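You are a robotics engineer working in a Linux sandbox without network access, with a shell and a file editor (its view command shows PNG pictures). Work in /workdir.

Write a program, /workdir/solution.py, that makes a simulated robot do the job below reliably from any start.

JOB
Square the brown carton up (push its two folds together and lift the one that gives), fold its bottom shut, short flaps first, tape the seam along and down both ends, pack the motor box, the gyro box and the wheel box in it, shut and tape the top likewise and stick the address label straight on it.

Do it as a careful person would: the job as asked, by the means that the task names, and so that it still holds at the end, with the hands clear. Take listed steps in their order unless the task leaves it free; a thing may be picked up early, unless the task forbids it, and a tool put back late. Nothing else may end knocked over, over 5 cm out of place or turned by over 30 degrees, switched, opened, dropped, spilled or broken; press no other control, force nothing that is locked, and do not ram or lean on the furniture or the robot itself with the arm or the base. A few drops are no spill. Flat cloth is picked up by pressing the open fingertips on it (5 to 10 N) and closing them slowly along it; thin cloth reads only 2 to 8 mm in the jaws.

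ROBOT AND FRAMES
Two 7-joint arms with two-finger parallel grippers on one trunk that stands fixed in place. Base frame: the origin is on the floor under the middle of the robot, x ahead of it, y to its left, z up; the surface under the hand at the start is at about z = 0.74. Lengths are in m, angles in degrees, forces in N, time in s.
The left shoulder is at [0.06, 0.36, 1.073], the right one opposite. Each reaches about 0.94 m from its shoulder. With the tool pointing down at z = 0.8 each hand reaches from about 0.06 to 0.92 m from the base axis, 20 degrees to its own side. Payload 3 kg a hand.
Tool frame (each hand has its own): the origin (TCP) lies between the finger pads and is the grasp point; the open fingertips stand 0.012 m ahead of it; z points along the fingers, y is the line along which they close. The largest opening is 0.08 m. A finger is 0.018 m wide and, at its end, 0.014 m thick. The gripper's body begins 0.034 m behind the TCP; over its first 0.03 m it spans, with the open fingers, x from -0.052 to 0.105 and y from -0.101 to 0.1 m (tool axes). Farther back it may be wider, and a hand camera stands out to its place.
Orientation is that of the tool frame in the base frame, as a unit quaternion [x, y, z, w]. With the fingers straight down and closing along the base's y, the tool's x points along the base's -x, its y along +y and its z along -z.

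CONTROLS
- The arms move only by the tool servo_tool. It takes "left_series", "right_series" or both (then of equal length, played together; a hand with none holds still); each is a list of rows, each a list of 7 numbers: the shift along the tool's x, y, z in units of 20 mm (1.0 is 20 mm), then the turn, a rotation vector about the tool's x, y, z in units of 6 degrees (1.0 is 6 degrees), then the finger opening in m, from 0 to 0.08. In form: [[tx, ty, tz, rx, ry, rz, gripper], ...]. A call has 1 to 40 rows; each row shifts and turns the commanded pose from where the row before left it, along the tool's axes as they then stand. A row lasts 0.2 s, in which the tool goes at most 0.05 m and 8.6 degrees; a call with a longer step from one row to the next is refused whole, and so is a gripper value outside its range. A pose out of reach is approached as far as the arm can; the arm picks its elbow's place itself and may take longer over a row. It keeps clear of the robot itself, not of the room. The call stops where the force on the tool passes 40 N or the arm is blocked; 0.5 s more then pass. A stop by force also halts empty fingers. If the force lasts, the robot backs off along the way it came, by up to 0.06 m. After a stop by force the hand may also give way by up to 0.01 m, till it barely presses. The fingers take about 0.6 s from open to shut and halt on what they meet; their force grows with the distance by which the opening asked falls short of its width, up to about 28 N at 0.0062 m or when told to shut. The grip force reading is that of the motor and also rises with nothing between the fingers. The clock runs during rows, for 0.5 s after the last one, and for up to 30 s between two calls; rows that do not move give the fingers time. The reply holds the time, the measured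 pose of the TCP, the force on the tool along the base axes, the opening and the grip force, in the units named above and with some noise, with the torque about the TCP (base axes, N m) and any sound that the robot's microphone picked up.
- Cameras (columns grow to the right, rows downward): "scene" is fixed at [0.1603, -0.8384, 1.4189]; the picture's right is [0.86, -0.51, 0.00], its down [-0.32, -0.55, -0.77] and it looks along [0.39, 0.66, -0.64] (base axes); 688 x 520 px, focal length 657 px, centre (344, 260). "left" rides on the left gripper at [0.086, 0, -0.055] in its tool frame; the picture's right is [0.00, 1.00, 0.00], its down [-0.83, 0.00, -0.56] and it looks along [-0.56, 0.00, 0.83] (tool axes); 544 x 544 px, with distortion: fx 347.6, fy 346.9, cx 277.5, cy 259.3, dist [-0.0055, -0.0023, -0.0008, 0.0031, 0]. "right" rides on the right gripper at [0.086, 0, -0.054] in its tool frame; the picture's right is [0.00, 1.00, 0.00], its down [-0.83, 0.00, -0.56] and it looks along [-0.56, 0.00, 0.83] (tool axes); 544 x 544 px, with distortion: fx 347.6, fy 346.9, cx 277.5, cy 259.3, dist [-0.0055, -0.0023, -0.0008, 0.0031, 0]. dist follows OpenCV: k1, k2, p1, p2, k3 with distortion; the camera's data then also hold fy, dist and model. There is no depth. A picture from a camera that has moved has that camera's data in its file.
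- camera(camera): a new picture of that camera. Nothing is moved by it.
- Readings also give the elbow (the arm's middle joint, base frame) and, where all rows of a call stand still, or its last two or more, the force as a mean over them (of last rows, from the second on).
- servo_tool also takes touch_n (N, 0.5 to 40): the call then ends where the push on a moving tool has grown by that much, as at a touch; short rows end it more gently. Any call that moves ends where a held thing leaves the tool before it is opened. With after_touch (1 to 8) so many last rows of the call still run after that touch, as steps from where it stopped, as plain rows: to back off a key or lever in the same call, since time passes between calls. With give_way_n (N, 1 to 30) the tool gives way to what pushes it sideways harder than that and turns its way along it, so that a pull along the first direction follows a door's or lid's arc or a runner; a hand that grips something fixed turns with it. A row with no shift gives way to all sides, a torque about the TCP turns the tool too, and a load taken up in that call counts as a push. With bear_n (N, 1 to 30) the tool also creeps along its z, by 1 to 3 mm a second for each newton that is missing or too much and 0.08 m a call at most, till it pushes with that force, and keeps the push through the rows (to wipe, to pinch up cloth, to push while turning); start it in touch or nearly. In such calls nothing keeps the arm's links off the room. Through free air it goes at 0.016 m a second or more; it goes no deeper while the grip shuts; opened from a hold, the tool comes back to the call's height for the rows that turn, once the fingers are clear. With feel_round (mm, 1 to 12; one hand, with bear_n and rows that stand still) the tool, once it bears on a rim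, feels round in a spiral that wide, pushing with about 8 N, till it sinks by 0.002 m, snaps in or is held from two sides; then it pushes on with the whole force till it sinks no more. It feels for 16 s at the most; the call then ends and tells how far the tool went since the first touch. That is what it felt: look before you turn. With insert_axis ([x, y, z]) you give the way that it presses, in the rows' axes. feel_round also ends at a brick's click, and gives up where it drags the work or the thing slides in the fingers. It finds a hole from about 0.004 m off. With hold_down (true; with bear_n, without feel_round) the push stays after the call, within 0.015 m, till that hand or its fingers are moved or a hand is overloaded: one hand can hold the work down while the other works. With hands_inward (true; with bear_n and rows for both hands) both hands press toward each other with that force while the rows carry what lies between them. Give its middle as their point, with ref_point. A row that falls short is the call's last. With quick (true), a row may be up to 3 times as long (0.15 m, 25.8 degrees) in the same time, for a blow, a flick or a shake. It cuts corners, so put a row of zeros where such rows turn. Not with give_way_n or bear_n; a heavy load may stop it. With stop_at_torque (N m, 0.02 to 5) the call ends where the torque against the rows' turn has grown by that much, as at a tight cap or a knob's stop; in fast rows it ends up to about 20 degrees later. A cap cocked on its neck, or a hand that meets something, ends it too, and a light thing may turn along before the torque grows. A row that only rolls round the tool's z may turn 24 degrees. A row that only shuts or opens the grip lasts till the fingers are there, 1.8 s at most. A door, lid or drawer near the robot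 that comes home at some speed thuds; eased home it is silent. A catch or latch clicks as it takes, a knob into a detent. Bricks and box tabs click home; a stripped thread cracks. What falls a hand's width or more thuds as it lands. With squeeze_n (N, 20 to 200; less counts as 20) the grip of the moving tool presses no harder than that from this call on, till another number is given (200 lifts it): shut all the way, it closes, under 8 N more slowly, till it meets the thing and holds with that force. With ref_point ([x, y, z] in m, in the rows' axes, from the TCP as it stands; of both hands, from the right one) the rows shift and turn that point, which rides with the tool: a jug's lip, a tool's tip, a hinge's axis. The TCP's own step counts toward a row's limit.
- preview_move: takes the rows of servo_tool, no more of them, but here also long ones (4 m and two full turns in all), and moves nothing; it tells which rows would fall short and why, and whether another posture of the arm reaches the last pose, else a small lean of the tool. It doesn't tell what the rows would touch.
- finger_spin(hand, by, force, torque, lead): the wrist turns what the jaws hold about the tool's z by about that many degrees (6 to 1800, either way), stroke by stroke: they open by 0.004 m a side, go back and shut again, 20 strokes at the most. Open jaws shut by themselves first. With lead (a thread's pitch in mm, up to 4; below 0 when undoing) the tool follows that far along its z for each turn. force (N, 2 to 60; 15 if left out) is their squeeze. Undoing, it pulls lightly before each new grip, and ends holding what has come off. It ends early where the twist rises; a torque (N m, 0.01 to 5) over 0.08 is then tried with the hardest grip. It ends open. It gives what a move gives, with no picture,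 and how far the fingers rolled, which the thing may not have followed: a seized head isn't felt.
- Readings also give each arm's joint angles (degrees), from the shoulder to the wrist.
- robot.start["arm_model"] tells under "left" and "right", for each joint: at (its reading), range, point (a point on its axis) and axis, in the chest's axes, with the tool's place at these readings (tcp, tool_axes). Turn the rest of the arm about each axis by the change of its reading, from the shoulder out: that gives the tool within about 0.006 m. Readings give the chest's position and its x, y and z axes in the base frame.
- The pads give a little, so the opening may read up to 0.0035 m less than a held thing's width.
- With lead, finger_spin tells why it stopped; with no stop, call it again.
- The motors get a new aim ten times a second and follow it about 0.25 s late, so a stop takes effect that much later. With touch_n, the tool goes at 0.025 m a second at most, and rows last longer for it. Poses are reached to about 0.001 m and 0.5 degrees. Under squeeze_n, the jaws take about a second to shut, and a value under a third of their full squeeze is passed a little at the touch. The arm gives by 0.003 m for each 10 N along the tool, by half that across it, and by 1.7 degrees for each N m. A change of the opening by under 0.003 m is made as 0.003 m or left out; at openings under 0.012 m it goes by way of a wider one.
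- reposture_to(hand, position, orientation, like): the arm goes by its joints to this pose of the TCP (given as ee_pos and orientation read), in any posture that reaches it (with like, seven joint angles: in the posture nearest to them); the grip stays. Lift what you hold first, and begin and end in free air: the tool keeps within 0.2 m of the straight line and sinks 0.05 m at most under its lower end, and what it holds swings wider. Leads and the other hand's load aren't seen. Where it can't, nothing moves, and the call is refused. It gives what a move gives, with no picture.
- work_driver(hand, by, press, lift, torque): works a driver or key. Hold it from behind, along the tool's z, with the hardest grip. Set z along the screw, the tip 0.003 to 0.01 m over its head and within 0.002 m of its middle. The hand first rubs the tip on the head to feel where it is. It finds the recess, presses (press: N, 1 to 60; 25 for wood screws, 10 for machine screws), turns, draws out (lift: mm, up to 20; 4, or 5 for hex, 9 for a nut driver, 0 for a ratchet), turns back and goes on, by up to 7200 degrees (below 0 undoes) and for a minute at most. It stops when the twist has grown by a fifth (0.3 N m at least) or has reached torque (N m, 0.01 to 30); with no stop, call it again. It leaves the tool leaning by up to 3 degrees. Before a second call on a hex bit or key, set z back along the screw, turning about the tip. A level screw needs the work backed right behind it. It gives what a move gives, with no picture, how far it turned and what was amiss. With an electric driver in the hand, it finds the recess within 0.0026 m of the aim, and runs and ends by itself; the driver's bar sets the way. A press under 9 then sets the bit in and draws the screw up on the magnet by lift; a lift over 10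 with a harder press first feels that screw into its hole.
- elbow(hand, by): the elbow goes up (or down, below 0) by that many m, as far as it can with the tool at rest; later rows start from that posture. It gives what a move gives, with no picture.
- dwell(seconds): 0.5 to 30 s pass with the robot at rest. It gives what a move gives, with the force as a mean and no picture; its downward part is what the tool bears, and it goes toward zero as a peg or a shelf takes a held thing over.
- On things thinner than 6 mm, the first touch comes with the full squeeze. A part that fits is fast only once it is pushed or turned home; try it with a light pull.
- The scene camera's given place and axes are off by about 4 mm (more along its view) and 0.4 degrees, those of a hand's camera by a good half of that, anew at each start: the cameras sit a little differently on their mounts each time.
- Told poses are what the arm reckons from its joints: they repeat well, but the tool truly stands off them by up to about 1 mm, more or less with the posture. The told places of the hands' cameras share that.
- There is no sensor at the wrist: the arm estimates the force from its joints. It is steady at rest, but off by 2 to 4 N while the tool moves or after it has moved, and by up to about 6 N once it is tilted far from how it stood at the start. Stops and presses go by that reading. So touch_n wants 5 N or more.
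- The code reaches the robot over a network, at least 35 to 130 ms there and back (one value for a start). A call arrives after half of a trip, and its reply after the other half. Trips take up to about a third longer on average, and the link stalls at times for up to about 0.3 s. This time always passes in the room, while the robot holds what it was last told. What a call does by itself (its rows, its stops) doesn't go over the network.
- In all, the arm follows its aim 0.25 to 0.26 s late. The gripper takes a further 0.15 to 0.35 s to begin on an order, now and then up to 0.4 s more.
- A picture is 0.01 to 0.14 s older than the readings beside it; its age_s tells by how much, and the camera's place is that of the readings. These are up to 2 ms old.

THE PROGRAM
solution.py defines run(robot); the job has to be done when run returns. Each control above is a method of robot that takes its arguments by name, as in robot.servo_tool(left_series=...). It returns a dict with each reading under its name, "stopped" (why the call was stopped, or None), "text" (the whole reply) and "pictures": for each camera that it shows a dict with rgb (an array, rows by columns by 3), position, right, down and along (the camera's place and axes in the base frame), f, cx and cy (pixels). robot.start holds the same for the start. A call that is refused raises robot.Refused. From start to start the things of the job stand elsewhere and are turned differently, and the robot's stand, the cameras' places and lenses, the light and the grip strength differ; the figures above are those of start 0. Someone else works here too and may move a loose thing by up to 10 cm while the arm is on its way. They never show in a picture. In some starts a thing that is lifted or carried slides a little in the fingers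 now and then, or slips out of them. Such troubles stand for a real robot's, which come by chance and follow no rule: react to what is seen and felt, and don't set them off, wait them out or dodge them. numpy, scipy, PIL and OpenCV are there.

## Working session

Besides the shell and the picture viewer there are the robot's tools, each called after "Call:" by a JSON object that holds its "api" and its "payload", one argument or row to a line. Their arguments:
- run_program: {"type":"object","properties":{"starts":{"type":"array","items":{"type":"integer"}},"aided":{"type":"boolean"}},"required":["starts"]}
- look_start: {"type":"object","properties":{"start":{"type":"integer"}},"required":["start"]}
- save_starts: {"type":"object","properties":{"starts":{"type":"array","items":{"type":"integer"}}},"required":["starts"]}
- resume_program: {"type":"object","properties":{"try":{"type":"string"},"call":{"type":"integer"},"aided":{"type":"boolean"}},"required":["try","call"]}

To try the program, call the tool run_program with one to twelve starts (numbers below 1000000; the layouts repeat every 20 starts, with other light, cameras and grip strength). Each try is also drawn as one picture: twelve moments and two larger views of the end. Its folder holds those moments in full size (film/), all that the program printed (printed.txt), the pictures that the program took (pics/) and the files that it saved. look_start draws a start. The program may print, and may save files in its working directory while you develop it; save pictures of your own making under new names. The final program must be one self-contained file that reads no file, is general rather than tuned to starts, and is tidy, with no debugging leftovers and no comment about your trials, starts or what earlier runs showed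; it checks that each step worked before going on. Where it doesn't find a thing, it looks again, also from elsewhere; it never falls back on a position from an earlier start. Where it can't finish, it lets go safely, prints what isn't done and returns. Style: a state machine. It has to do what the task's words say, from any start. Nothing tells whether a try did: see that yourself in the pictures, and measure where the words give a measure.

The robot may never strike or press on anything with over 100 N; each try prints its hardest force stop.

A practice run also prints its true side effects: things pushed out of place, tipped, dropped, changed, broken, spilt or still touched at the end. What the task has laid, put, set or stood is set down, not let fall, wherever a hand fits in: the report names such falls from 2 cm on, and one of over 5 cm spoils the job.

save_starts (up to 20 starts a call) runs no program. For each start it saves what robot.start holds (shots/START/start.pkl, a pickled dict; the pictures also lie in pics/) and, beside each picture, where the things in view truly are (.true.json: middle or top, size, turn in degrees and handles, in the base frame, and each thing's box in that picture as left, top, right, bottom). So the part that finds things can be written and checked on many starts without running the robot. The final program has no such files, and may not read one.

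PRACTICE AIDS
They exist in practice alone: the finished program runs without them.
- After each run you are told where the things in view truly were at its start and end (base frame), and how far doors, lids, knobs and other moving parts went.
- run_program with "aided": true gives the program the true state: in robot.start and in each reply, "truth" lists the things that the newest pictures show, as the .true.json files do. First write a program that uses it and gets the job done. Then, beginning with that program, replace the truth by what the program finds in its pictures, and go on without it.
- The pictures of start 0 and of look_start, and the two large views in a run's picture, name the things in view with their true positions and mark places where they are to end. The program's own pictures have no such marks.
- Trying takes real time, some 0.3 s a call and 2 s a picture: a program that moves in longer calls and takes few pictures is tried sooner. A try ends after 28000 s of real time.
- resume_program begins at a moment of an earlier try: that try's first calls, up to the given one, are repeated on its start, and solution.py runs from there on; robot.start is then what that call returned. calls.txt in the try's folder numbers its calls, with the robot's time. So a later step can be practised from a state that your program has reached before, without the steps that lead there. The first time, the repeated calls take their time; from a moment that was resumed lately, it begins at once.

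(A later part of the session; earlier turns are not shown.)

View /workdir/tmp/m.png

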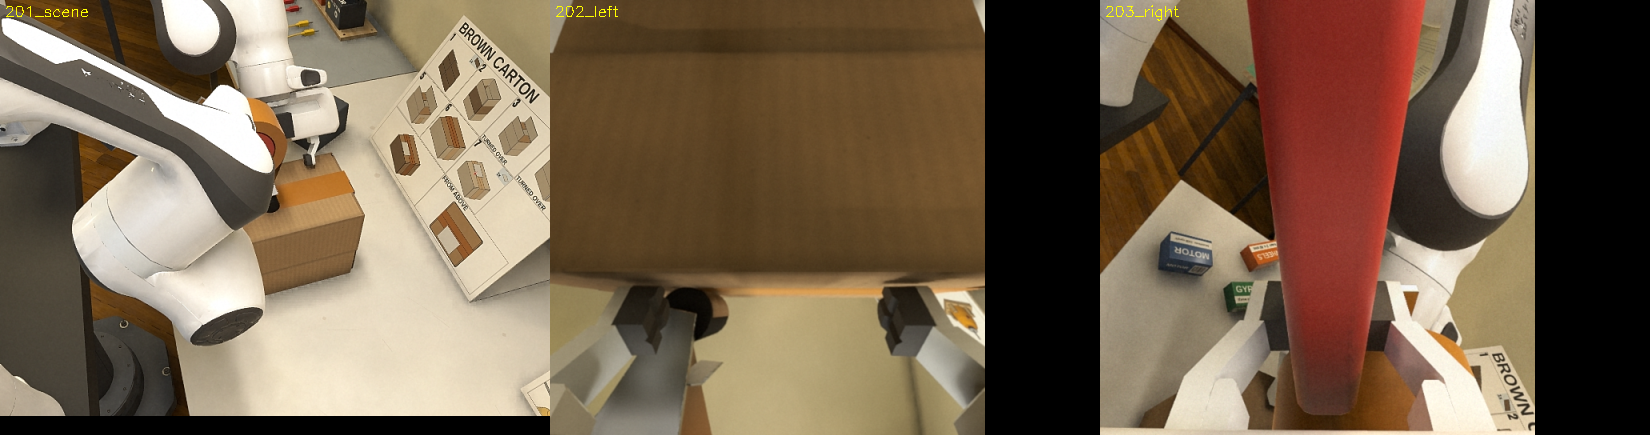

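```bash
cd /workdir; ls; ls dev runs; wc -l dev/*.py; cat dev/lib0.py
```

```text
dev
pics
runs
shots
solution.py
start0
tmp
dev:
e1.py
e10.py
e11.py
e12.py
e13.py
e14.py
e15.py
e2.py
e3.py
e4.py
e5.py
e6.py
e7.py
e8.py
e9.py
kin.py
last.sh
lib0.py
maps.py
mont.py
vis.py

runs:
002_start0
003_start0
004_start6
005_start6
006_start6
007_start6
008_start6
009_start12
010_start12
011_start6
012_start6
013_start6
014_start6
015_start6
016_start6
017_start6
018_start6
019_start6
020_start6
021_start6
022_start6
   21 dev/e1.py
   70 dev/e10.py
   90 dev/e11.py
  114 dev/e12.py
  136 dev/e13.py
  138 dev/e14.py
  132 dev/e15.py
   28 dev/e2.py
   32 dev/e3.py
   29 dev/e4.py
   22 dev/e5.py
   38 dev/e6.py
   23 dev/e7.py
   13 dev/e8.py
   17 dev/e9.py
   56 dev/kin.py
  145 dev/lib0.py
   14 dev/maps.py
   14 dev/mont.py
   39 dev/vis.py
 1171 total
import math, os, sys, time, json
import numpy as np
import cv2
np.set_printoptions(suppress=True,linewidth=200)
from scipy.spatial.transform import Rotation as Rot

_log=open('log.txt','w')
import builtins
def print(*a,**k): builtins.print(*a,file=_log,flush=True)
def V(*a): return np.array(a, float)
def unit(v):
    v=np.asarray(v,float); return v/np.linalg.norm(v)
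def frame(z, x=None, y=None):
    z=unit(z)
    if x is not None:
        x=np.asarray(x,float); x=unit(x-z*(x@z)); y=np.cross(z,x)
    else:
        y=np.asarray(y,float); y=unit(y-z*(y@z)); x=np.cross(y,z)
    return np.column_stack([x,y,z])
def rot(axis,deg): return Rot.from_rotvec(unit(axis)*math.radians(deg)).as_matrix()
X,Y,Z=np.eye(3)
DOWN=frame(-Z,x=-X)

class Bot:
    def __init__(s,robot):
        s.r=robot; s.last=robot.start; s.grip={h:robot.start[h+'_finger_gap'] for h in('left','right')}
        s.grip={h:min(0.08,max(0,g)) for h,g in s.grip.items()}
        s.sync()
    def sync(s,hs=('left','right')):
        if not hasattr(s,'cmd'): s.cmd={}
        for h in hs: s.cmd[h]=s.meas(h)
    def pose(s,h): return s.cmd[h]
    def repost(s,h,p,R,like=None):
        kw={} if like is None else {'like':[float(v) for v in like]}
        s.last=s.r.reposture_to(hand=h,position=[float(v) for v in p],orientation=[float(v) for v in Rot.from_matrix(R).as_quat()],**kw); s.cmd[h]=(np.asarray(p,float),R)
        if s.last['stopped']: print('   STOP',s.last['stopped']); s.sync()
    def meas(s,h):
        return np.array(s.last[h+'_ee_pos'],float), Rot.from_quat(s.last[h+'_orientation']).as_matrix()
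    def force(s,h): return np.array(s.last[h+'_ft_force'])
    def rows(s,h,poses):
        p,R=s.pose(h); out=[]
        for q,Q,g in poses:
            out.append([*(R.T@(q-p)/0.02),*(np.degrees(Rot.from_matrix(R.T@Q).as_rotvec())/6),float(g)])
            p,R=q,Q
        return [[float(v) for v in r] for r in out]
    def line(s,a,b,n,g):
        (p,R),(q,Q)=a,b
        w=Rot.from_matrix(R.T@Q).as_rotvec()
        return [(p+(q-p)*k/n,R@Rot.from_rotvec(w*k/n).as_matrix(),g) for k in range(1,n+1)]
    def count(s,a,b,step,turn):
        return max(1,math.ceil(max(np.linalg.norm(a[0]-b[0])/step,np.degrees(Rot.from_matrix(a[1].T@b[1]).magnitude())/turn)-1e-9))
    def play(s,paths,**kw):
        n=max(len(v) for v in paths.values())
        paths={h:v+[v[-1]]*(n-len(v)) for h,v in paths.items()}
        for i in range(0,n,40):
            s.last=s.r.servo_tool(**{h+'_series':s.rows(h,v[i:i+40]) for h,v in paths.items()},**kw)
            for h,v in paths.items():
                s.grip[h]=v[min(i+39,n-1)][2]; s.cmd[h]=v[min(i+39,n-1)][:2]
            if s.last['stopped']:
                print('   STOP',s.last['stopped'][:60 if 'changed by' in s.last['stopped'] else 600]); s.sync(paths if 'changed by' in s.last['stopped'] else ('left','right')); break
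            for h in paths:
                e=s.meas(h)[0]-s.cmd[h][0]
                if np.linalg.norm(e)>0.004+0.0005*np.linalg.norm(s.force(h)): print('   OFF',h,np.round(e,4),[l for l in s.last['text'].split('\n') if ':' not in l[:40] and 'allow a turn' not in l])
        return s.last
    def move(s,h,p,R=None,g=None,step=0.04,turn=8,**kw):
        return s.moves({h:[(p,R,g)]},step,turn,**kw)
    def moves(s,ways,step=0.04,turn=8,**kw):
        cur={h:s.pose(h) for h in ways}; g={h:s.grip[h] for h in ways}; paths={h:[] for h in ways}
        for k in range(max(len(w) for w in ways.values())):
            tgt={}
            for h,w in ways.items():
                p,R,gg=w[min(k,len(w)-1)]
                tgt[h]=(cur[h][0] if p is None else np.asarray(p,float),cur[h][1] if R is None else R)
                if gg is not None: g[h]=gg
            n=max(s.count(cur[h],tgt[h],step,turn) for h in ways)
            for h in ways:
                paths[h]+=s.line(cur[h],tgt[h],n,g[h]); cur[h]=tgt[h]
        return s.play(paths,**kw)
    def fingers(s,h,g,**kw):
        p,R=s.pose(h); return s.play({h:[(p,R,g)]},**kw)
    def pic(s,cam,name=None):
        r=s.r.camera(camera=cam)
        s.lastpic=r
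        p=r['pictures'][cam]
        if name: cv2.imwrite(name+'.png',p['rgb'][...,::-1])
        return p
    def show(s,tag='',hs='lr'):
        L=s.last
        f=lambda v,n:' '.join('%.*f'%(n,x) for x in v)
        print(tag,'t=%.0f'%L['time_s'],*['%s[%s] F[%s] M[%s] g%.1f|'%(h[0],f(L[h+'_ee_pos'],4),f(L[h+'_ft_force'],1),f(L[h+'_ft_torque'],2),1000*L[h+'_finger_gap']) for h in('left','right') if h[0] in hs],*[repr(L[k]) for k in L if 'sound' in k or 'hear' in k])
CAM_P=V(0.086,0,-0.055); CAM_R=np.column_stack([V(0,1,0),V(-0.828,0,-0.561),V(-0.561,0,0.828)])
def look_pose(eye,target,down):
    a=unit(np.asarray(target)-eye); d=np.asarray(down,float); d=unit(d-a*(a@d)); r=np.cross(d,a)
    R=np.column_stack([r,d,a])@CAM_R.T
    R=Rot.from_matrix(R).as_matrix()
    return np.asarray(eye)-R@CAM_P,R
def truth(b,cam='scene',quiet=False):
    b.pic(cam)
    T={t['name'].replace('brown carton','C').strip():t for t in b.lastpic.get('truth',[])}
    if not quiet:
        s=''
        for n,t in T.items():
            if n.startswith('C ') and 'now' in t and (abs(t['now'])>0.6) and n not in('C back wall',): s+=' %s=%g'%(''.join(w[0] for w in n.split()[1:]),t['now'])
        if 'C' in T: s+=' | C %s yaw %s tilt %s'%(T['C']['centre'],T['C']['yaw'],T['C']['tilt'])
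        print('   truth'+s)
    return T

def thing(b,name,cam):
    b.pic(cam)
    for t in b.lastpic.get('truth',[]):
        if name in t['name']: print('   ',{k:v for k,v in t.items() if k!='box'})

sin=lambda d:math.sin(math.radians(d)); cos=lambda d:math.cos(math.radians(d))
def cart(b,cams=('scene','left','right')):
    T={}
    for c in cams: T.update(truth(b,c,True))
    s=''
    for n,t in sorted(T.items()):
        if n.startswith('C ') and 'now' in t and abs(t['now'])>0.6 and n!='C back wall': s+=' %s=%g'%(''.join(w[0] for w in n.split()[1:]),t['now'])
    if 'C' in T: s+=' | C %s yaw %s tilt %s'%(T['C']['centre'],T['C']['yaw'],T['C']['tilt'])
    print('   truth'+s); return T
import pickle,glob
class Spy:
    """numbers calls, and notes the commanded poses so that a resumed run can take them up"""
    def __init__(s,r): s.r=r; s.start=r.start; s.n=0
    def __getattr__(s,k):
        f=getattr(s.r,k)
        if not callable(f) or k=='preview_move': return f
        def g(*a,**kw):
            s.n+=1; return f(*a,**kw)
        return g
def boot(robot):
    b=Bot(Spy(robot)); b.S={}
    if robot.start['time_s']>0:
        key=(round(robot.start['time_s'],1),np.r_[robot.start['left_ee_pos'],robot.start['right_ee_pos']])
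        for f in sorted(glob.glob('/workdir/runs/*/ck_*.pkl'),reverse=True):
            c=pickle.load(open(f,'rb'))
            if abs(c['t']-key[0])<0.35 and np.abs(c['p']-key[1]).max()<0.0015:
                b.cmd,b.grip,b.S,b.r.n=c['cmd'],c['grip'],c['S'],c['n']; print('resumed',f); break
        else: raise RuntimeError('no checkpoint')
    return b
def mark(b,name):
    b.last=b.r.dwell(seconds=0.5)
    pickle.dump(dict(t=b.last['time_s'],p=np.r_[b.last['left_ee_pos'],b.last['right_ee_pos']],cmd=b.cmd,grip=b.grip,S=b.S,n=b.r.n),open('ck_%s.pkl'%name,'wb'))
    print('== mark',name,'call',b.r.n)
```

```bash
cd /workdir; cat dev/e15.py; cat dev/last.sh; cat dev/mont.py
```

```text
def tool(d,tilt,s): # leaning back from push direction d; camera inside s=1
    return frame(-Z*cos(tilt)+d*sin(tilt),x=d*s)
def square(b,o,yaw):
    ex=rot(Z,yaw)@X; ey=np.cross(Z,ex)
    P=lambda s,h,w=0:o+ex*s+Z*h+ey*w
    KL=V(-0.009,0,0.012); KR=V(0.009,0,0.012); BOX=V(-0.052,0,-0.036)
    RL=tool(ex,5,-1); RR=tool(-ex,20,1)
    pl=P(-0.102,0.003)-RL@KL; pr=P(0.24,0.0082)-RR@KR
    b.moves({'left':[(pl+0.1*Z,RL,0.04),(pl+0.004*Z,RL,0.04)],'right':[(pr+0.1*Z,RR,0.04),(pr,RR,0.04)]},step=0.03)
    b.move('left',pl-0.01*Z,step=0.002,touch_n=6); b.show('table')
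    b.move('left',b.pose('left')[0]+0.0003*Z); b.show('table')
    pl=b.pose('left')[0]
    b.move('right',pr-ex*0.034,RR,step=0.004); b.show('push')
    p0=b.pose('right')[0]
    arc=lambda t:0.135*(ex*(cos(t)-1)+Z*(sin(t)-0.035))+ex*0.008*min(1,max(0,(t-10)/20))
    b.moves({'right':[(p0+arc(t),RR,None) for t in np.arange(4,50.1,2)]}); b.show('a=50'); T=truth(b,'left')
    # the wall now rides on the gripper's body
    o2=V(*T['C']['centre'][:2],0.74); B=b.meas('left')[0]+RL@BOX-o2; sB,hB=B@ex+0.095,B[2]-0.0035
    tb=math.degrees(math.atan2(hB,sB)-math.asin(0.0035/math.hypot(hB,sB))); l=math.hypot(hB,sB); print('B',sB,hB,tb)
    def step(t):
        t2=max(t,tb); slide=l*(cos(tb)-cos(t2)); up=l*(sin(t2)-sin(tb))
        return (pl+Z*up,RL,None),(p0+arc(t)+ex*slide-Z*0.002*min(1,(t-50)/10),RR,None)
    last=50
    for a in (60,70,80,90,98):
        w=[step(t) for t in np.arange(last+2,a+0.1,2)]; last=a
        b.moves({'left':[k[0] for k in w],'right':[k[1] for k in w]}); b.show('a=%d'%a); T=truth(b,'left')
    b.S.update(ex=ex,o=V(*T['C']['centre'][:2],0.74),th=T['C left wall']['now'] if 'C left wall' in T else T['C right wall']['now'])
def overbend(b,deep):
    ex,o,t0=b.S['ex'],b.S['o'],b.S['th']+2
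    pl,RL=b.pose('left'); p0,RR=b.pose('right')
    b.moves({'left':[(pl-ex*0.02,RL,0.05),(pl-ex*0.03+Z*0.08,RL,0.05),(pl-ex*0.06+Z*0.2,RL,0.05)]}); b.show('over'); truth(b,'left')
    def way(t): return p0+Z*0.135*(sin(t)-sin(t0))+ex*0.135*(cos(t)-cos(t0))
    last=t0
    for a in [110,120,deep,115,100,90]:
        b.moves({'right':[(way(t),RR,None) for t in np.linspace(last,a,7)[1:]]}); last=a
        b.show('a=%d'%a,'r'); truth(b,'left')
    b.move('right',b.pose('right')[0]+0.05*Z+0.02*ex,step=0.01); b.show('off','r'); T=cart(b)
def clamp(inw,d,gam=55): return frame(inw*sin(gam)+d*cos(gam),x=inw*cos(gam)-d*sin(gam))
def tip_over(b,c,ax,half,grip,lift,drop,sw0=45):
    """c: middle of the carton; ax: unit vector toward the left; grip: grip point from c"""
    fw=np.cross(ax,Z); K=V(0.009,0,0.012)
    def hands(c,t,gap):
        Q=rot(ax,t); d=Q@(fw*sin(sw0)-Z*cos(sw0)); out={}
        for h,inw in(('left',-ax),('right',ax)):
            R=clamp(inw,d); out[h]=(c+Q@grip-inw*(half+gap)-R@K,R,0.03)
        return out
    def go(steps,**kw):
        hs=[hands(*k) for k in steps]; b.moves({h:[k[h] for k in hs] for h in('left','right')},**kw)
    go([(c+0.12*Z,0,0.04),(c,0,0.02)]); b.show('beside')
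    go([(c,0,-0.004)],step=0.004); b.show('squeeze'); cart(b,('left',))
    go([(c+lift*Z,0,-0.004)],step=0.01); b.show('lifted')
    go([(c+lift*Z,t,-0.004) for t in range(5,91,5)]); b.show('turned'); cart(b)
    go([(c+drop*Z,90,-0.004)],step=0.006); b.show('down'); cart(b,('left',))
    go([(c+drop*Z,90,0.03)],step=0.006); go([(c+(drop+0.15)*Z,90,0.05)]); b.show('off'); return cart(b)

def pose_of(b):
    T=cart(b); ex=rot(Z,T['C']['yaw'])@X
    return (V(*T['C']['centre'])+V(*T['C back wall']['centre']))/2,ex,T
def press_top(b,deep):
    c,ex,T=pose_of(b); t0=180-T['C back wall']['now']
    R=frame(-Z,x=ex); p0=V(*T['C back wall']['centre'][:2],0.747+0.135*sin(t0)+0.012)+ex*0.065
    b.moves({'right':[(p0+0.06*Z,DOWN,0.05),(p0+0.06*Z,R,0.05),(p0+0.006*Z,R,0.05)]})
    def way(t): return p0+Z*(0.135*(sin(t)-sin(t0))-0.0015)+ex*0.135*(cos(t)-cos(t0))
    last=t0
    for a in [90,120,deep,90]:
        b.moves({'right':[(way(t),R,None) for t in np.linspace(last,a,12)]}); last=a
        b.show('a=%d'%a,'r'); truth(b,'left')
    b.move('right',b.pose('right')[0]+0.05*Z,step=0.01)

def shorts(b,c,ex,deep,z0):
    def at(u,z):
        out={}
        for h,inw in(('left',ex),('right',-ex)):
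            R=frame(-Z*cos(20)+inw*sin(20),x=np.cross(ex,Z)); sg=np.sign(R[:,1]@inw)
            out[h]=(V(c[0],c[1],z0+z)+inw*(u-0.095)-R@V(0,0.04*sg,0.012),R,0.08)
        return out
    def go(steps,**kw):
        hs=[at(*k) for k in steps]; b.moves({h:[k[h] for k in hs] for h in('left','right')},**kw)
    go([(-0.04,0.12),(-0.03,0.042)]); go([(0.032,0.042)],step=0.008); b.show('in'); cart(b,('left','right'))
    go([(0.032,-0.01)],step=0.006); b.show('flat'); cart(b,('left','right'))
    for u,z in deep:
        go([(u,z)],step=0.004); b.show('deep'); cart(b,('left','right'))
    b.last=b.r.dwell(seconds=5)
    go([(0.03,-0.01),(0.03,0.05)],step=0.006); b.show('up'); cart(b,('left','right'))
    go([(-0.04,0.15)])
def turn(b,c,ex,goal,turn,top):
    def at(c,ex,dz,g):
        ey=np.cross(Z,ex); return (V(c[0],c[1],top-0.016+dz)-ey*0.06925,frame(-Z,y=-ey),g)
    b.moves({'left':[(V(0.5,0.2,1.1),DOWN,0.08)],'right':[(V(0.5,-0.35,1.1),DOWN,0.02),at(c,ex,0.08,0.02),at(c,ex,0,0.02)]})
    b.fingers('right',0); b.show('pinch','r'); e2=rot(Z,turn)@ex
    b.moves({'right':[at(c,ex,0.015,0)]+[at(c+(goal-c)*k/6,rot(Z,turn*k/6)@ex,0.015,0) for k in range(1,7)]})
    b.moves({'right':[at(goal,e2,0,0)]},step=0.005); b.fingers('right',0.02); b.moves({'right':[at(goal,e2,0.1,0.02)]})
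def longs(b,c,ex,z0):
    ey=np.cross(Z,ex)
    def at(t,l=0.045):
        out={}
        for h,inw in(('left',-ey),('right',ey)):
            R=frame(-Z*cos(20)+inw*sin(20),x=-inw)
            out[h]=(V(c[0],c[1],z0)-inw*0.0675+l*(inw*sin(t)+Z*cos(t))+0.0035*(Z*sin(t)-inw*cos(t))-R@V(-0.009,0,0.012),R,0.06)
        return out
    def go(steps,**kw):
        hs=[at(*k) for k in steps]; b.moves({h:[k[h] for k in hs] for h in('left','right')},**kw)
    go([(-15,0.16),(-15,0.05)])
    last=-15
    for a in (50,75,93):
        go([(t,0.05) for t in np.linspace(last,a,9)[1:]]); last=a; b.show('long %d'%a); cart(b,('left','right'))
    go([(t,0.05) for t in np.linspace(last,30,9)[1:]]); go([(20,0.15)]); cart(b,('left','right'))
ROLLER=V(0.194,-0.033,0.0)
G2T=np.diag([-1.,1,-1])
def gunR(a,m=-X):  # lean a: handle backward positive
    u=-Z*cos(a)+m*sin(a); v=-Z*sin(a)-m*cos(a)
    return np.column_stack([u,v,np.cross(u,v)])
def gun_at(c,a,m=-X):
    G=gunR(a,m); return c-G@ROLLER,G@G2T,None
def get_gun(b,c,yaw):
    Rg=rot(Z,yaw); g=V(c[0],c[1],0.769)-Rg@V(0.0523,0.0173,0); R=Rg@G2T
    b.moves({'right':[(g+0.3*Z,R,0.05),(g+0.05*Z,R,0.05)]}); b.move('right',g,R,step=0.02)
    b.fingers('right',0); b.show('grip','r')
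    b.move('right',g+0.05*Z,R,step=0.02); b.move('right',g+0.33*Z); thing(b,'gun','right')

def run(robot):
    b=boot(robot); c,ex=b.S['c'],b.S['ex']; ey=np.cross(Z,ex)
    p,R=b.pose('left')
    b.move('left',p+0.06*Z,step=0.01); b.show('left up'); cart(b,('left',))
    R=frame(-Z*cos(35)-ey*sin(35),x=ey); q=V(c[0],c[1],0.902)+ey*0.058-R@V(0.009,0,0.012)
    b.moves({'left':[(p+0.06*Z+0.15*ey,None,0.08),(q+0.04*Z+0.08*ey,R,0.08),(q+0.01*Z,R,0.08)]}); b.move('left',q-0.007*Z,step=0.005); b.show('hold')
    far=V(c[0],c[1],0.902)+ex*0.0985; near=far-0.197*ex
    b.moves({'right':[gun_at(near+0.009*Z+0.06*ex,15,-ex)]},step=0.01,turn=4); b.show('top'); mark(b,'top')
    for a in (5,-5,-10,-15,-20,-25,-30,-35,-40,-45):
        b.moves({'right':[gun_at(near+0.009*Z+0.06*ex,a,-ex)]},step=0.01,turn=4); b.show('a %d'%a)
        if b.last['stopped']: break
    b.pic('scene'); b.pic('left'); b.pic('right')
#!/bin/bash
# usage: last.sh cols scale pattern range
D=$(ls -d /workdir/runs/* | tail -1)
cut -c1-260 $D/log.txt
[ -n "$1" ] && python3 /workdir/dev/mont.py /workdir/tmp/m.png $1 $2 $(ls $D/pics/*$3.png | grep -v /000_ | sed -n "${4:-1,99}p")
import sys,cv2,numpy as np
def mont(files,out,cols=3,scale=1.0):
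    ims=[cv2.imread(f) for f in files]
    ims=[cv2.resize(i,None,fx=scale,fy=scale,interpolation=cv2.INTER_CUBIC if scale>1 else cv2.INTER_AREA) for i in ims]
    h=max(i.shape[0] for i in ims); w=max(i.shape[1] for i in ims)
    cols=min(cols,len(ims))
    rows=(len(ims)+cols-1)//cols
    g=np.zeros((rows*h,cols*w,3),np.uint8)
    for k,(i,f) in enumerate(zip(ims,files)):
        cv2.putText(i,f.split('/')[-1][:-4],(4,16),0,0.5,(0,255,255),1)
        g[k//cols*h:k//cols*h+i.shape[0],k%cols*w:k%cols*w+i.shape[1]]=i
    cv2.imwrite(out,g)
if __name__=='__main__':
    mont(sys.argv[4:],sys.argv[1],int(sys.argv[2]),float(sys.argv[3]))
```

```bash
cd /workdir; cat dev/e13.py | tail -32; echo ------; tail -22 dev/e14.py; echo -----; cat runs/021_start6/log.txt | cut -c1-260; echo ----; cat runs/022_start6/log.txt | cut -c1-260; cat dev/kin.py dev/vis.py
```

```text
    for a in (50,75,93):
        go([(t,0.05) for t in np.linspace(last,a,9)[1:]]); last=a; b.show('long %d'%a); cart(b,('left','right'))
    go([(t,0.05) for t in np.linspace(last,30,9)[1:]]); go([(20,0.15)]); cart(b,('left','right'))
ROLLER=V(0.194,-0.033,0.0)
G2T=np.diag([-1.,1,-1])
def gunR(a,m=-X):  # lean a: handle backward positive
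    u=-Z*cos(a)+m*sin(a); v=-Z*sin(a)-m*cos(a)
    return np.column_stack([u,v,np.cross(u,v)])
def gun_at(c,a,m=-X):
    G=gunR(a,m); return c-G@ROLLER,G@G2T,None
def get_gun(b,c,yaw):
    Rg=rot(Z,yaw); g=V(c[0],c[1],0.769)-Rg@V(0.0523,0.0173,0); R=Rg@G2T
    b.moves({'right':[(g+0.3*Z,R,0.05),(g+0.05*Z,R,0.05)]}); b.move('right',g,R,step=0.02)
    b.fingers('right',0); b.show('grip','r')
    b.move('right',g+0.05*Z,R,step=0.02); b.move('right',g+0.33*Z); thing(b,'gun','right')
def run(robot):
    b=boot(robot)
    c,ex,T=pose_of(b)
    longs(b,c,ex,0.8985); mark(b,'creased')
    c,ex,T=pose_of(b); R=frame(-Z,x=-ex); p=V(c[0],c[1],0.902+0.012)-ex*0.07
    b.moves({'right':[(V(0.52,-0.42,1.1),DOWN,0.05)],'left':[(V(0.45,0,1.05),DOWN,0.05)]})
    b.moves({'left':[(p+0.08*Z,R,0.05)]}); b.move('left',p-0.007*Z,step=0.006); b.show('hold','l'); cart(b,('left','right'))
    get_gun(b,(0.59,-0.449),-9)
    far=V(c[0],c[1],0.902)+ex*0.0985
    b.moves({'right':[gun_at(far+0.1*Z+0.04*ex-0.2*Y,30,-ex),gun_at(far+0.1*Z+0.04*ex,30,-ex),gun_at(far-0.05*Z+0.025*ex,30,-ex)]}); b.show('ready'); cart(b,('scene','left','right'))
    b.S.update(c=c,ex=ex); mark(b,'ready')
    b.moves({'right':[gun_at(far-0.05*Z+0.007*ex,30,-ex)]},step=0.003); b.show('press')
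    b.moves({'right':[gun_at(far+0.007*ex,30,-ex)]},step=0.005); b.show('up'); b.pic('scene')
    b.moves({'right':[gun_at(far+0.008*(ex*cos(t)+Z*sin(t)),30,-ex) for t in range(15,91,15)]},step=0.005); b.show('corner')
    for k in (1,2,3):
        b.moves({'right':[gun_at(far+0.008*Z-0.025*k*ex,30,-ex)]},step=0.005); b.show('top'); print(b.last['text'][:200] if k==3 else '')
    cart(b); mark(b,'half')
------
    b.moves({'right':[(g+0.3*Z,R,0.05),(g+0.05*Z,R,0.05)]}); b.move('right',g,R,step=0.02)
    b.fingers('right',0); b.show('grip','r')
    b.move('right',g+0.05*Z,R,step=0.02); b.move('right',g+0.33*Z); thing(b,'gun','right')

def run(robot):
    b=boot(robot); c,ex=b.S['c'],b.S['ex']; ey=np.cross(Z,ex)
    p,R=b.pose('left')
    b.move('left',p+0.06*Z,step=0.01); b.show('left up'); cart(b,('left',))
    R=frame(-Z*cos(35)-ey*sin(35),x=ey); q=V(c[0],c[1],0.902)+ey*0.058-R@V(0.009,0,0.012)
    b.moves({'left':[(p+0.06*Z+0.15*ey,None,0.08),(q+0.04*Z+0.08*ey,R,0.08),(q+0.01*Z,R,0.08)]}); b.move('left',q-0.007*Z,step=0.005); b.show('hold')
    far=V(c[0],c[1],0.902)+ex*0.0985; near=far-0.197*ex
    b.moves({'right':[gun_at(near+0.008*Z+0.02*ex,0,-ex),gun_at(near+0.008*Z,-45,-ex)]},step=0.01,turn=4); b.show('end'); print(b.last['right_joint angles'])
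    b.moves({'right':[gun_at(near+0.008*(-ex*sin(t)+Z*cos(t)),-45-t/9,-ex) for t in range(15,91,15)]},step=0.005); b.show('corner')
    for k in (1,2):
        b.moves({'right':[gun_at(near-0.007*ex-0.0275*k*Z,-55,-ex)]},step=0.005); b.show('down')
    print(b.last['right_joint angles']); cart(b); mark(b,'down')
    for a in (-48,-42,-36,-30,-24,-18):
        b.moves({'right':[gun_at(near-0.007*ex-0.055*Z,a,-ex)]},turn=2); b.show('tilt %d'%a,'r')
    b.pic('scene')
    for k in range(1,5):
        b.moves({'right':[gun_at(near-(0.007+0.01*k)*ex-0.055*Z,a,-ex)]},step=0.005); b.show('away','r')
    cart(b)
-----
resumed /workdir/runs/020_start6/ck_half.pkl
left up t=172 l[0.4523 -0.1705 0.9682] F[0.5 -0.3 -0.6] M[-0.07 0.03 0.11] g49.5| r[0.6706 -0.1683 1.0606] F[-0.3 -0.7 -1.2] M[0.54 0.69 -0.40] g21.8|
   truth bbf=90.2 fbf=90.2 ftf=0.9 lbf=89.9 lw=89 rbf=99.2 rw=89 | C [0.519, -0.237, 0.853] yaw 0.0 tilt 90
hold t=178 l[0.5217 -0.1135 0.9144] F[-2.2 1.0 6.5] M[-0.20 -0.05 0.14] g79.6| r[0.6702 -0.1684 1.0609] F[-1.7 -0.5 -2.3] M[0.48 0.77 -0.70] g21.8|
   STOP stopped in row 27 (right hand): the force on the tool passed its limit at 42 N (the readings are from after th
end t=184 l[0.5220 -0.1136 0.9146] F[-0.8 2.4 1.4] M[-0.16 -0.09 0.28] g79.6| r[0.4267 -0.1677 1.1072] F[-2.8 0.0 0.8] M[0.26 0.35 -0.75] g21.8| 'rip, rip, rip, rip'
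[-0.7, -16.6, -2.0, 154.3, 87.9, 91.6, 29.3]
   OFF right [0.0428 0.0016 0.0314] ['right hand out of reach, approached as far as the arm can: row 25 (row 25: joint 4 at its end (1 is at the shoulder); short by 0.006 m and 1.0 degrees)', "right joints allow a turn about the tool's z of: [120.0, -200.0]"]
corner t=190 l[0.5220 -0.1133 0.9144] F[-1.2 1.4 3.6] M[-0.22 -0.07 0.15] g79.6| r[0.3183 -0.1669 1.0717] F[-1.9 -1.5 3.2] M[0.66 -0.04 -0.64] g21.8| 'rip, rip'
   OFF right [0.0394 0.0013 0.0326] ["right joints allow a turn about the tool's z of: [0.0, 0.0]"]
down t=192 l[0.5219 -0.1133 0.9144] F[-0.5 1.0 3.3] M[-0.22 -0.02 0.06] g79.6| r[0.3159 -0.1672 1.0454] F[-3.4 -1.1 8.1] M[0.41 -1.11 -0.47] g25.4| 'rip'
   OFF right [0.0367 0.0013 0.0463] ['right hand out of reach, approached as far as the arm can: row 4 (row 4: joint 4 at its end (1 is at the shoulder); short by 0.005 m and 0.0 degrees)', "right joints allow a turn about the tool's z of: [130.0, -190.0]"]
down t=193 l[0.5220 -0.1134 0.9144] F[-0.7 1.5 3.6] M[-0.20 -0.01 0.12] g79.6| r[0.3132 -0.1672 1.0316] F[-3.2 -2.2 7.6] M[0.48 -1.22 -0.46] g27.3|
[-27.7, -26.9, 24.4, 173.9, 90.4, 102.4, -15.6]
   truth bbf=90.3 btf=0.8 fbf=90.3 ftf=0.8 lbf=90 lw=89 rbf=99.1 rw=89 | C [0.52, -0.237, 0.853] yaw 0.0 tilt 90
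== mark down call 161
   OFF right [0.0396 0.0016 0.043 ] ["right joints allow a turn about the tool's z of: [120.0, -200.0]"]
tilt -48 t=196 r[0.3340 -0.1669 1.0443] F[-4.5 -0.4 8.8] M[0.40 -1.35 -0.68] g28.1| 'rip'
   OFF right [0.0415 0.0019 0.0399] ["right joints allow a turn about the tool's z of: [110.0, -210.0]"]
tilt -42 t=197 r[0.3527 -0.1666 1.0532] F[-4.3 -1.3 9.8] M[0.38 -1.36 -0.70] g28.9|
   OFF right [0.044  0.002  0.0367] ["right joints allow a turn about the tool's z of: [100.0, -210.0]"]
tilt -36 t=198 r[0.3732 -0.1665 1.0600] F[-3.5 -0.6 12.3] M[0.51 -1.80 -0.82] g30.0| 'rip'
   OFF right [0.0446 0.0024 0.0334] ["right joints allow a turn about the tool's z of: [100.0, -220.0]"]
tilt -30 t=199 r[0.3927 -0.1661 1.0649] F[-4.6 -1.3 16.9] M[0.41 -1.69 -0.66] g31.6| 'rip'
   OFF right [0.0458 0.0026 0.0314] ["right joints allow a turn about the tool's z of: [90.0, -230.0]"]
tilt -24 t=200 r[0.4135 -0.1659 1.0691] F[-3.4 0.1 19.8] M[0.32 -1.83 -0.72] g33.5|
   OFF right [0.0466 0.0025 0.0318] ["right joints allow a turn about the tool's z of: [90.0, -230.0]"]
tilt -18 t=201 r[0.4345 -0.1660 1.0735] F[-7.0 -2.0 35.9] M[0.13 -2.81 -0.75] g34.3| 'rip'
   OFF right [0.0482 0.0022 0.0308] ["right joints allow a turn about the tool's z of: [90.0, -230.0]"]
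away t=202 r[0.4261 -0.1663 1.0725] F[1.1 -1.8 25.0] M[0.39 -2.97 -0.57] g34.3|
   OFF right [0.0481 0.0022 0.0316] ["right joints allow a turn about the tool's z of: [80.0, -230.0]"]
away t=204 r[0.4160 -0.1663 1.0733] F[1.4 -1.0 20.7] M[0.52 -2.61 -0.75] g34.3| 'rip'
   OFF right [0.0479 0.0019 0.0328] ["right joints allow a turn about the tool's z of: [80.0, -230.0]"]
away t=204 r[0.4058 -0.1666 1.0745] F[1.6 -1.1 18.1] M[0.59 -2.36 -0.41] g34.3| 'rip'
   OFF right [0.0481 0.0017 0.0339] ["right joints allow a turn about the tool's z of: [80.0, -230.0]"]
away t=205 r[0.3960 -0.1668 1.0756] F[1.1 -0.7 16.2] M[0.68 -1.95 -0.47] g34.7|
   truth bbf=90.5 fbf=90.4 ftf=1.1 lbf=91.1 lw=89 rbf=99.1 rw=89 | C [0.52, -0.237, 0.853] yaw 0.0 tilt 90
----
resumed /workdir/runs/020_start6/ck_half.pkl
left up t=172 l[0.4522 -0.1704 0.9683] F[0.3 -0.4 -0.7] M[-0.05 -0.03 0.06] g49.5| r[0.6706 -0.1683 1.0606] F[0.1 -0.6 -1.1] M[0.52 0.77 -0.47] g21.8|
   truth
hold t=179 l[0.5219 -0.1132 0.9144] F[-1.8 2.3 7.1] M[-0.12 -0.11 0.18] g79.6| r[0.6701 -0.1683 1.0610] F[-2.0 -0.7 -1.3] M[0.38 0.88 -0.67] g21.8|
top t=181 l[0.5219 -0.1134 0.9144] F[-0.7 1.5 6.3] M[-0.13 -0.12 0.15] g79.6| r[0.5644 -0.1678 1.0893] F[-1.0 0.0 -0.8] M[0.70 0.66 -0.63] g21.8| 'rip, rip'
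== mark top call 155
a 5 t=184 l[0.5219 -0.1134 0.9144] F[-1.2 1.5 6.7] M[-0.12 -0.12 0.16] g79.6| r[0.5323 -0.1676 1.1018] F[-1.2 0.0 0.0] M[0.65 0.74 -0.56] g21.8|
a -5 t=185 l[0.5219 -0.1133 0.9144] F[-0.7 1.6 6.1] M[-0.13 -0.12 0.12] g79.6| r[0.4985 -0.1676 1.1082] F[-0.4 -1.4 2.8] M[0.53 0.65 -0.52] g21.8|
a -10 t=186 l[0.5219 -0.1134 0.9144] F[-0.8 1.4 6.2] M[-0.13 -0.11 0.17] g79.6| r[0.4821 -0.1678 1.1091] F[-1.7 -1.6 1.5] M[0.74 0.56 -0.61] g21.8|
a -15 t=187 l[0.5219 -0.1134 0.9144] F[-0.5 1.2 6.0] M[-0.13 -0.10 0.22] g79.6| r[0.4641 -0.1677 1.1082] F[-2.3 -0.7 3.4] M[0.78 0.48 -0.58] g21.8|
a -20 t=188 l[0.5220 -0.1134 0.9143] F[-1.2 2.0 7.2] M[-0.13 -0.08 0.18] g79.6| r[0.4472 -0.1675 1.1057] F[-1.0 -1.4 3.2] M[0.61 0.31 -0.49] g21.8|
a -25 t=189 l[0.5220 -0.1134 0.9144] F[-0.9 1.4 6.5] M[-0.13 -0.10 0.16] g79.6| r[0.4307 -0.1674 1.1020] F[0.0 -1.3 1.2] M[0.56 0.22 -0.42] g21.8|
a -30 t=190 l[0.5220 -0.1134 0.9144] F[-0.9 1.5 6.5] M[-0.13 -0.10 0.19] g79.6| r[0.4140 -0.1677 1.0963] F[-0.2 -1.2 0.0] M[0.49 0.23 -0.49] g21.8|
a -35 t=191 l[0.5220 -0.1134 0.9144] F[-0.9 1.7 6.7] M[-0.14 -0.12 0.13] g79.6| r[0.3982 -0.1675 1.0893] F[-0.8 -0.9 -0.1] M[0.63 0.01 -0.39] g21.8|
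a -40 t=192 l[0.5220 -0.1134 0.9144] F[-0.8 1.4 6.5] M[-0.14 -0.10 0.15] g79.6| r[0.3831 -0.1677 1.0811] F[-2.3 -1.6 0.6] M[0.64 0.02 -0.57] g21.8|
a -45 t=193 l[0.5220 -0.1134 0.9144] F[-0.6 1.8 6.4] M[-0.12 -0.11 0.14] g79.6| r[0.3682 -0.1676 1.0719] F[-1.8 -0.6 1.0] M[0.43 0.00 -0.43] g21.8|
import pickle,numpy as np,math
from scipy.spatial.transform import Rotation as Rot
np.set_printoptions(suppress=True,precision=3,linewidth=200)
_M=pickle.load(open('/workdir/shots/0/start.pkl','rb'))['arm_model']
CH=np.array([0,0,1.073])
def V(*a): return np.array(a,float)
def unit(v): v=np.asarray(v,float); return v/np.linalg.norm(v)
def rod(a,t):
    K=np.array([[0,-a[2],a[1]],[a[2],0,-a[0]],[-a[1],a[0],0]]); return np.eye(3)+math.sin(t)*K+(1-math.cos(t))*K@K
def rot(a,d): return rod(unit(a),math.radians(d))
def frame(z, x=None, y=None):
    z=unit(z)
    if x is not None:
        x=np.asarray(x,float); x=unit(x-z*(x@z)); y=np.cross(z,x)
    else:
        y=np.asarray(y,float); y=unit(y-z*(y@z)); x=np.cross(y,z)
    return np.column_stack([x,y,z])
X,Y,Z=np.eye(3); DOWN=frame(-Z,x=-X)
class Arm:
    def __init__(s,h):
        m=_M[h]; s.at=np.array(m['at']); s.lim=np.array(m['range']); s.P=np.array(m['point'])+CH; s.A=np.array([unit(a) for a in m['axis']])
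        s.tcp=np.array(m['tcp'])+CH; s.R=Rot.from_matrix(np.array(m['tool_axes']).T).as_matrix(); s.h=h
        s.home=V(10,0,0,130,0,55,10)
    def fk(s,q):
        R=np.eye(3); t=np.zeros(3); P=[];A=[]
        for i in range(7):
            P.append(R@s.P[i]+t); A.append(R@s.A[i])
            r=rod(s.A[i],math.radians(q[i]-s.at[i])); t=R@(s.P[i]-r@s.P[i])+t; R=R@r
        return R@s.tcp+t,R@s.R,np.array(P),np.array(A)
    def ik(s,p,R,q,n=60,bias=0.0):
        q=np.array(q,float)
        for it in range(n):
            pp,RR,P,A=s.fk(q); e=np.r_[p-pp,0.2*Rot.from_matrix(R@RR.T).as_rotvec()]
            if np.linalg.norm(e)<2e-4 and (bias==0 or it>25): return q,True
            J=np.vstack([np.cross(A,pp-P).T,0.2*A.T]); Ji=J.T@np.linalg.inv(J@J.T+1e-4*np.eye(6))
            dq=np.degrees(Ji@e)
            if bias:
                mid=s.lim.mean(1); half=(s.lim[:,1]-s.lim[:,0])/2; u=(q-mid)/half
                dq+=(np.eye(7)-Ji@J)@(-bias*(u**5*60+ (q-s.home)/half*np.array([1,.3,2,.3,.3,.3,0])*3)) *(it<22)
            dq*=min(1,15/max(1e-9,abs(dq).max())); q=np.clip(q+dq,s.lim[:,0]+1,s.lim[:,1]-1)
        return q,np.linalg.norm(e)<1e-3
    def margin(s,q): return np.minimum(q-s.lim[:,0],s.lim[:,1]-q).min()
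    def path(s,poses,q=None,bias=1.0,show=True):
        q=s.home if q is None else q; out=[]; p0,R0=s.fk(q)[:2]
        for p,R in poses:
            w=Rot.from_matrix(R0.T@R).as_rotvec(); n=int(max(np.linalg.norm(p-p0)/0.04,np.degrees(np.linalg.norm(w))/10))+1; good=True
            for k in range(1,n+1):
                q,ok=s.ik(p0+(p-p0)*k/n,R0@Rot.from_rotvec(w*k/n).as_matrix(),q,bias=bias); good&=ok
            p0,R0=p,R; out.append((q,ok))
            if show:
                P=s.fk(q)[2]; print(s.h[0],'ok ' if good else ('end' if ok else 'BAD'),np.round(q).astype(int),'m%3d'%s.margin(q),'elb',P[3].round(2),'wr',P[4].round(2))
        return out
    def capsules(s,q):
        p,R,P,A=s.fk(q)
        return [(P[0],P[2],0.065),(P[2],P[3],0.065),(P[3],P[4],0.065),(P[4],P[6]-R[:,2]*0.107,0.06),(P[6]-R[:,2]*0.14,P[6]-R[:,2]*0.03,0.05)]
L=Arm('left'); Rr=Arm('right')
import json,cv2,numpy as np
def load(path):
    path=path[:-4] if path.endswith('.png') else path
    c=json.load(open(path+'.json'))
    c={k:(np.array(v) if isinstance(v,list) else v) for k,v in c.items()}
    c['rgb']=cv2.imread(path+'.png')[...,::-1].copy()
    return c
def KD(c):
    return np.array([[c['f'],0,c['cx']],[0,c.get('fy',c['f']),c['cy']],[0,0,1.]]), np.array(c.get('dist',np.zeros(5)),float)
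def axes(c): return np.array([c['right'],c['down'],c['along']],float)
def project(c,P):
    P=np.asarray(P,float); q=(P.reshape(-1,3)-c['position'])@axes(c).T
    K,D=KD(c); x=q[:,0]/q[:,2]; y=q[:,1]/q[:,2]; r2=np.minimum(x*x+y*y,4); k=1+D[0]*r2+D[1]*r2*r2+D[4]*r2**3
    xd=x*k+2*D[2]*x*y+D[3]*(r2+2*x*x); yd=y*k+D[2]*(r2+2*y*y)+2*D[3]*x*y
    return np.stack([K[0,0]*xd+K[0,2],K[1,1]*yd+K[1,2]],-1).reshape(P.shape[:-1]+(2,))
def ray(c,uv):
    K,D=KD(c); n=cv2.undistortPoints(np.asarray(uv,float).reshape(-1,1,2),K,D).reshape(-1,2)
    d=np.c_[n,np.ones(len(n))]@axes(c); return d/np.linalg.norm(d,axis=1,keepdims=True)
def onz(c,uv,z):
    d=ray(c,uv); return c['position']+d*((z-c['position'][2])/d[:,2:])
def tri(obs):
    A=np.zeros((3,3)); b=np.zeros(3)
    for c,uv in obs:
        d=ray(c,uv)[0]; M=np.eye(3)-np.outer(d,d); A+=M; b+=M@c['position']
    return np.linalg.solve(A,b)
def ortho(c,o,ex,ey,nx,ny,res):
    u,v=np.meshgrid(np.arange(nx),np.arange(ny))
    P=np.asarray(o)+u[...,None]*res*np.asarray(ex)+v[...,None]*res*np.asarray(ey)
    uv=project(c,P).astype(np.float32)
    return cv2.remap(c['rgb'],uv[...,0],uv[...,1],cv2.INTER_CUBIC)
def grid(im,res,o2,step=0.02,sx=1,sy=-1):
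    im=im.copy(); h,w=im.shape[:2]
    for k in range(-100,100):
        x=k*step; u=int(round((x-o2[0])/res*sx))
        if 0<=u<w: cv2.line(im,(u,0),(u,h),(0,200,255),1); cv2.putText(im,'%.2f'%x,(u+1,10),0,0.35,(255,255,0),1)
        v=int(round((x-o2[1])/res*sy))
        if 0<=v<h: cv2.line(im,(0,v),(w,v),(0,200,255),1); cv2.putText(im,'%.2f'%x,(0,v-1),0,0.35,(255,255,0),1)
    return im
def save(n,im): cv2.imwrite(n,im[...,::-1])
```

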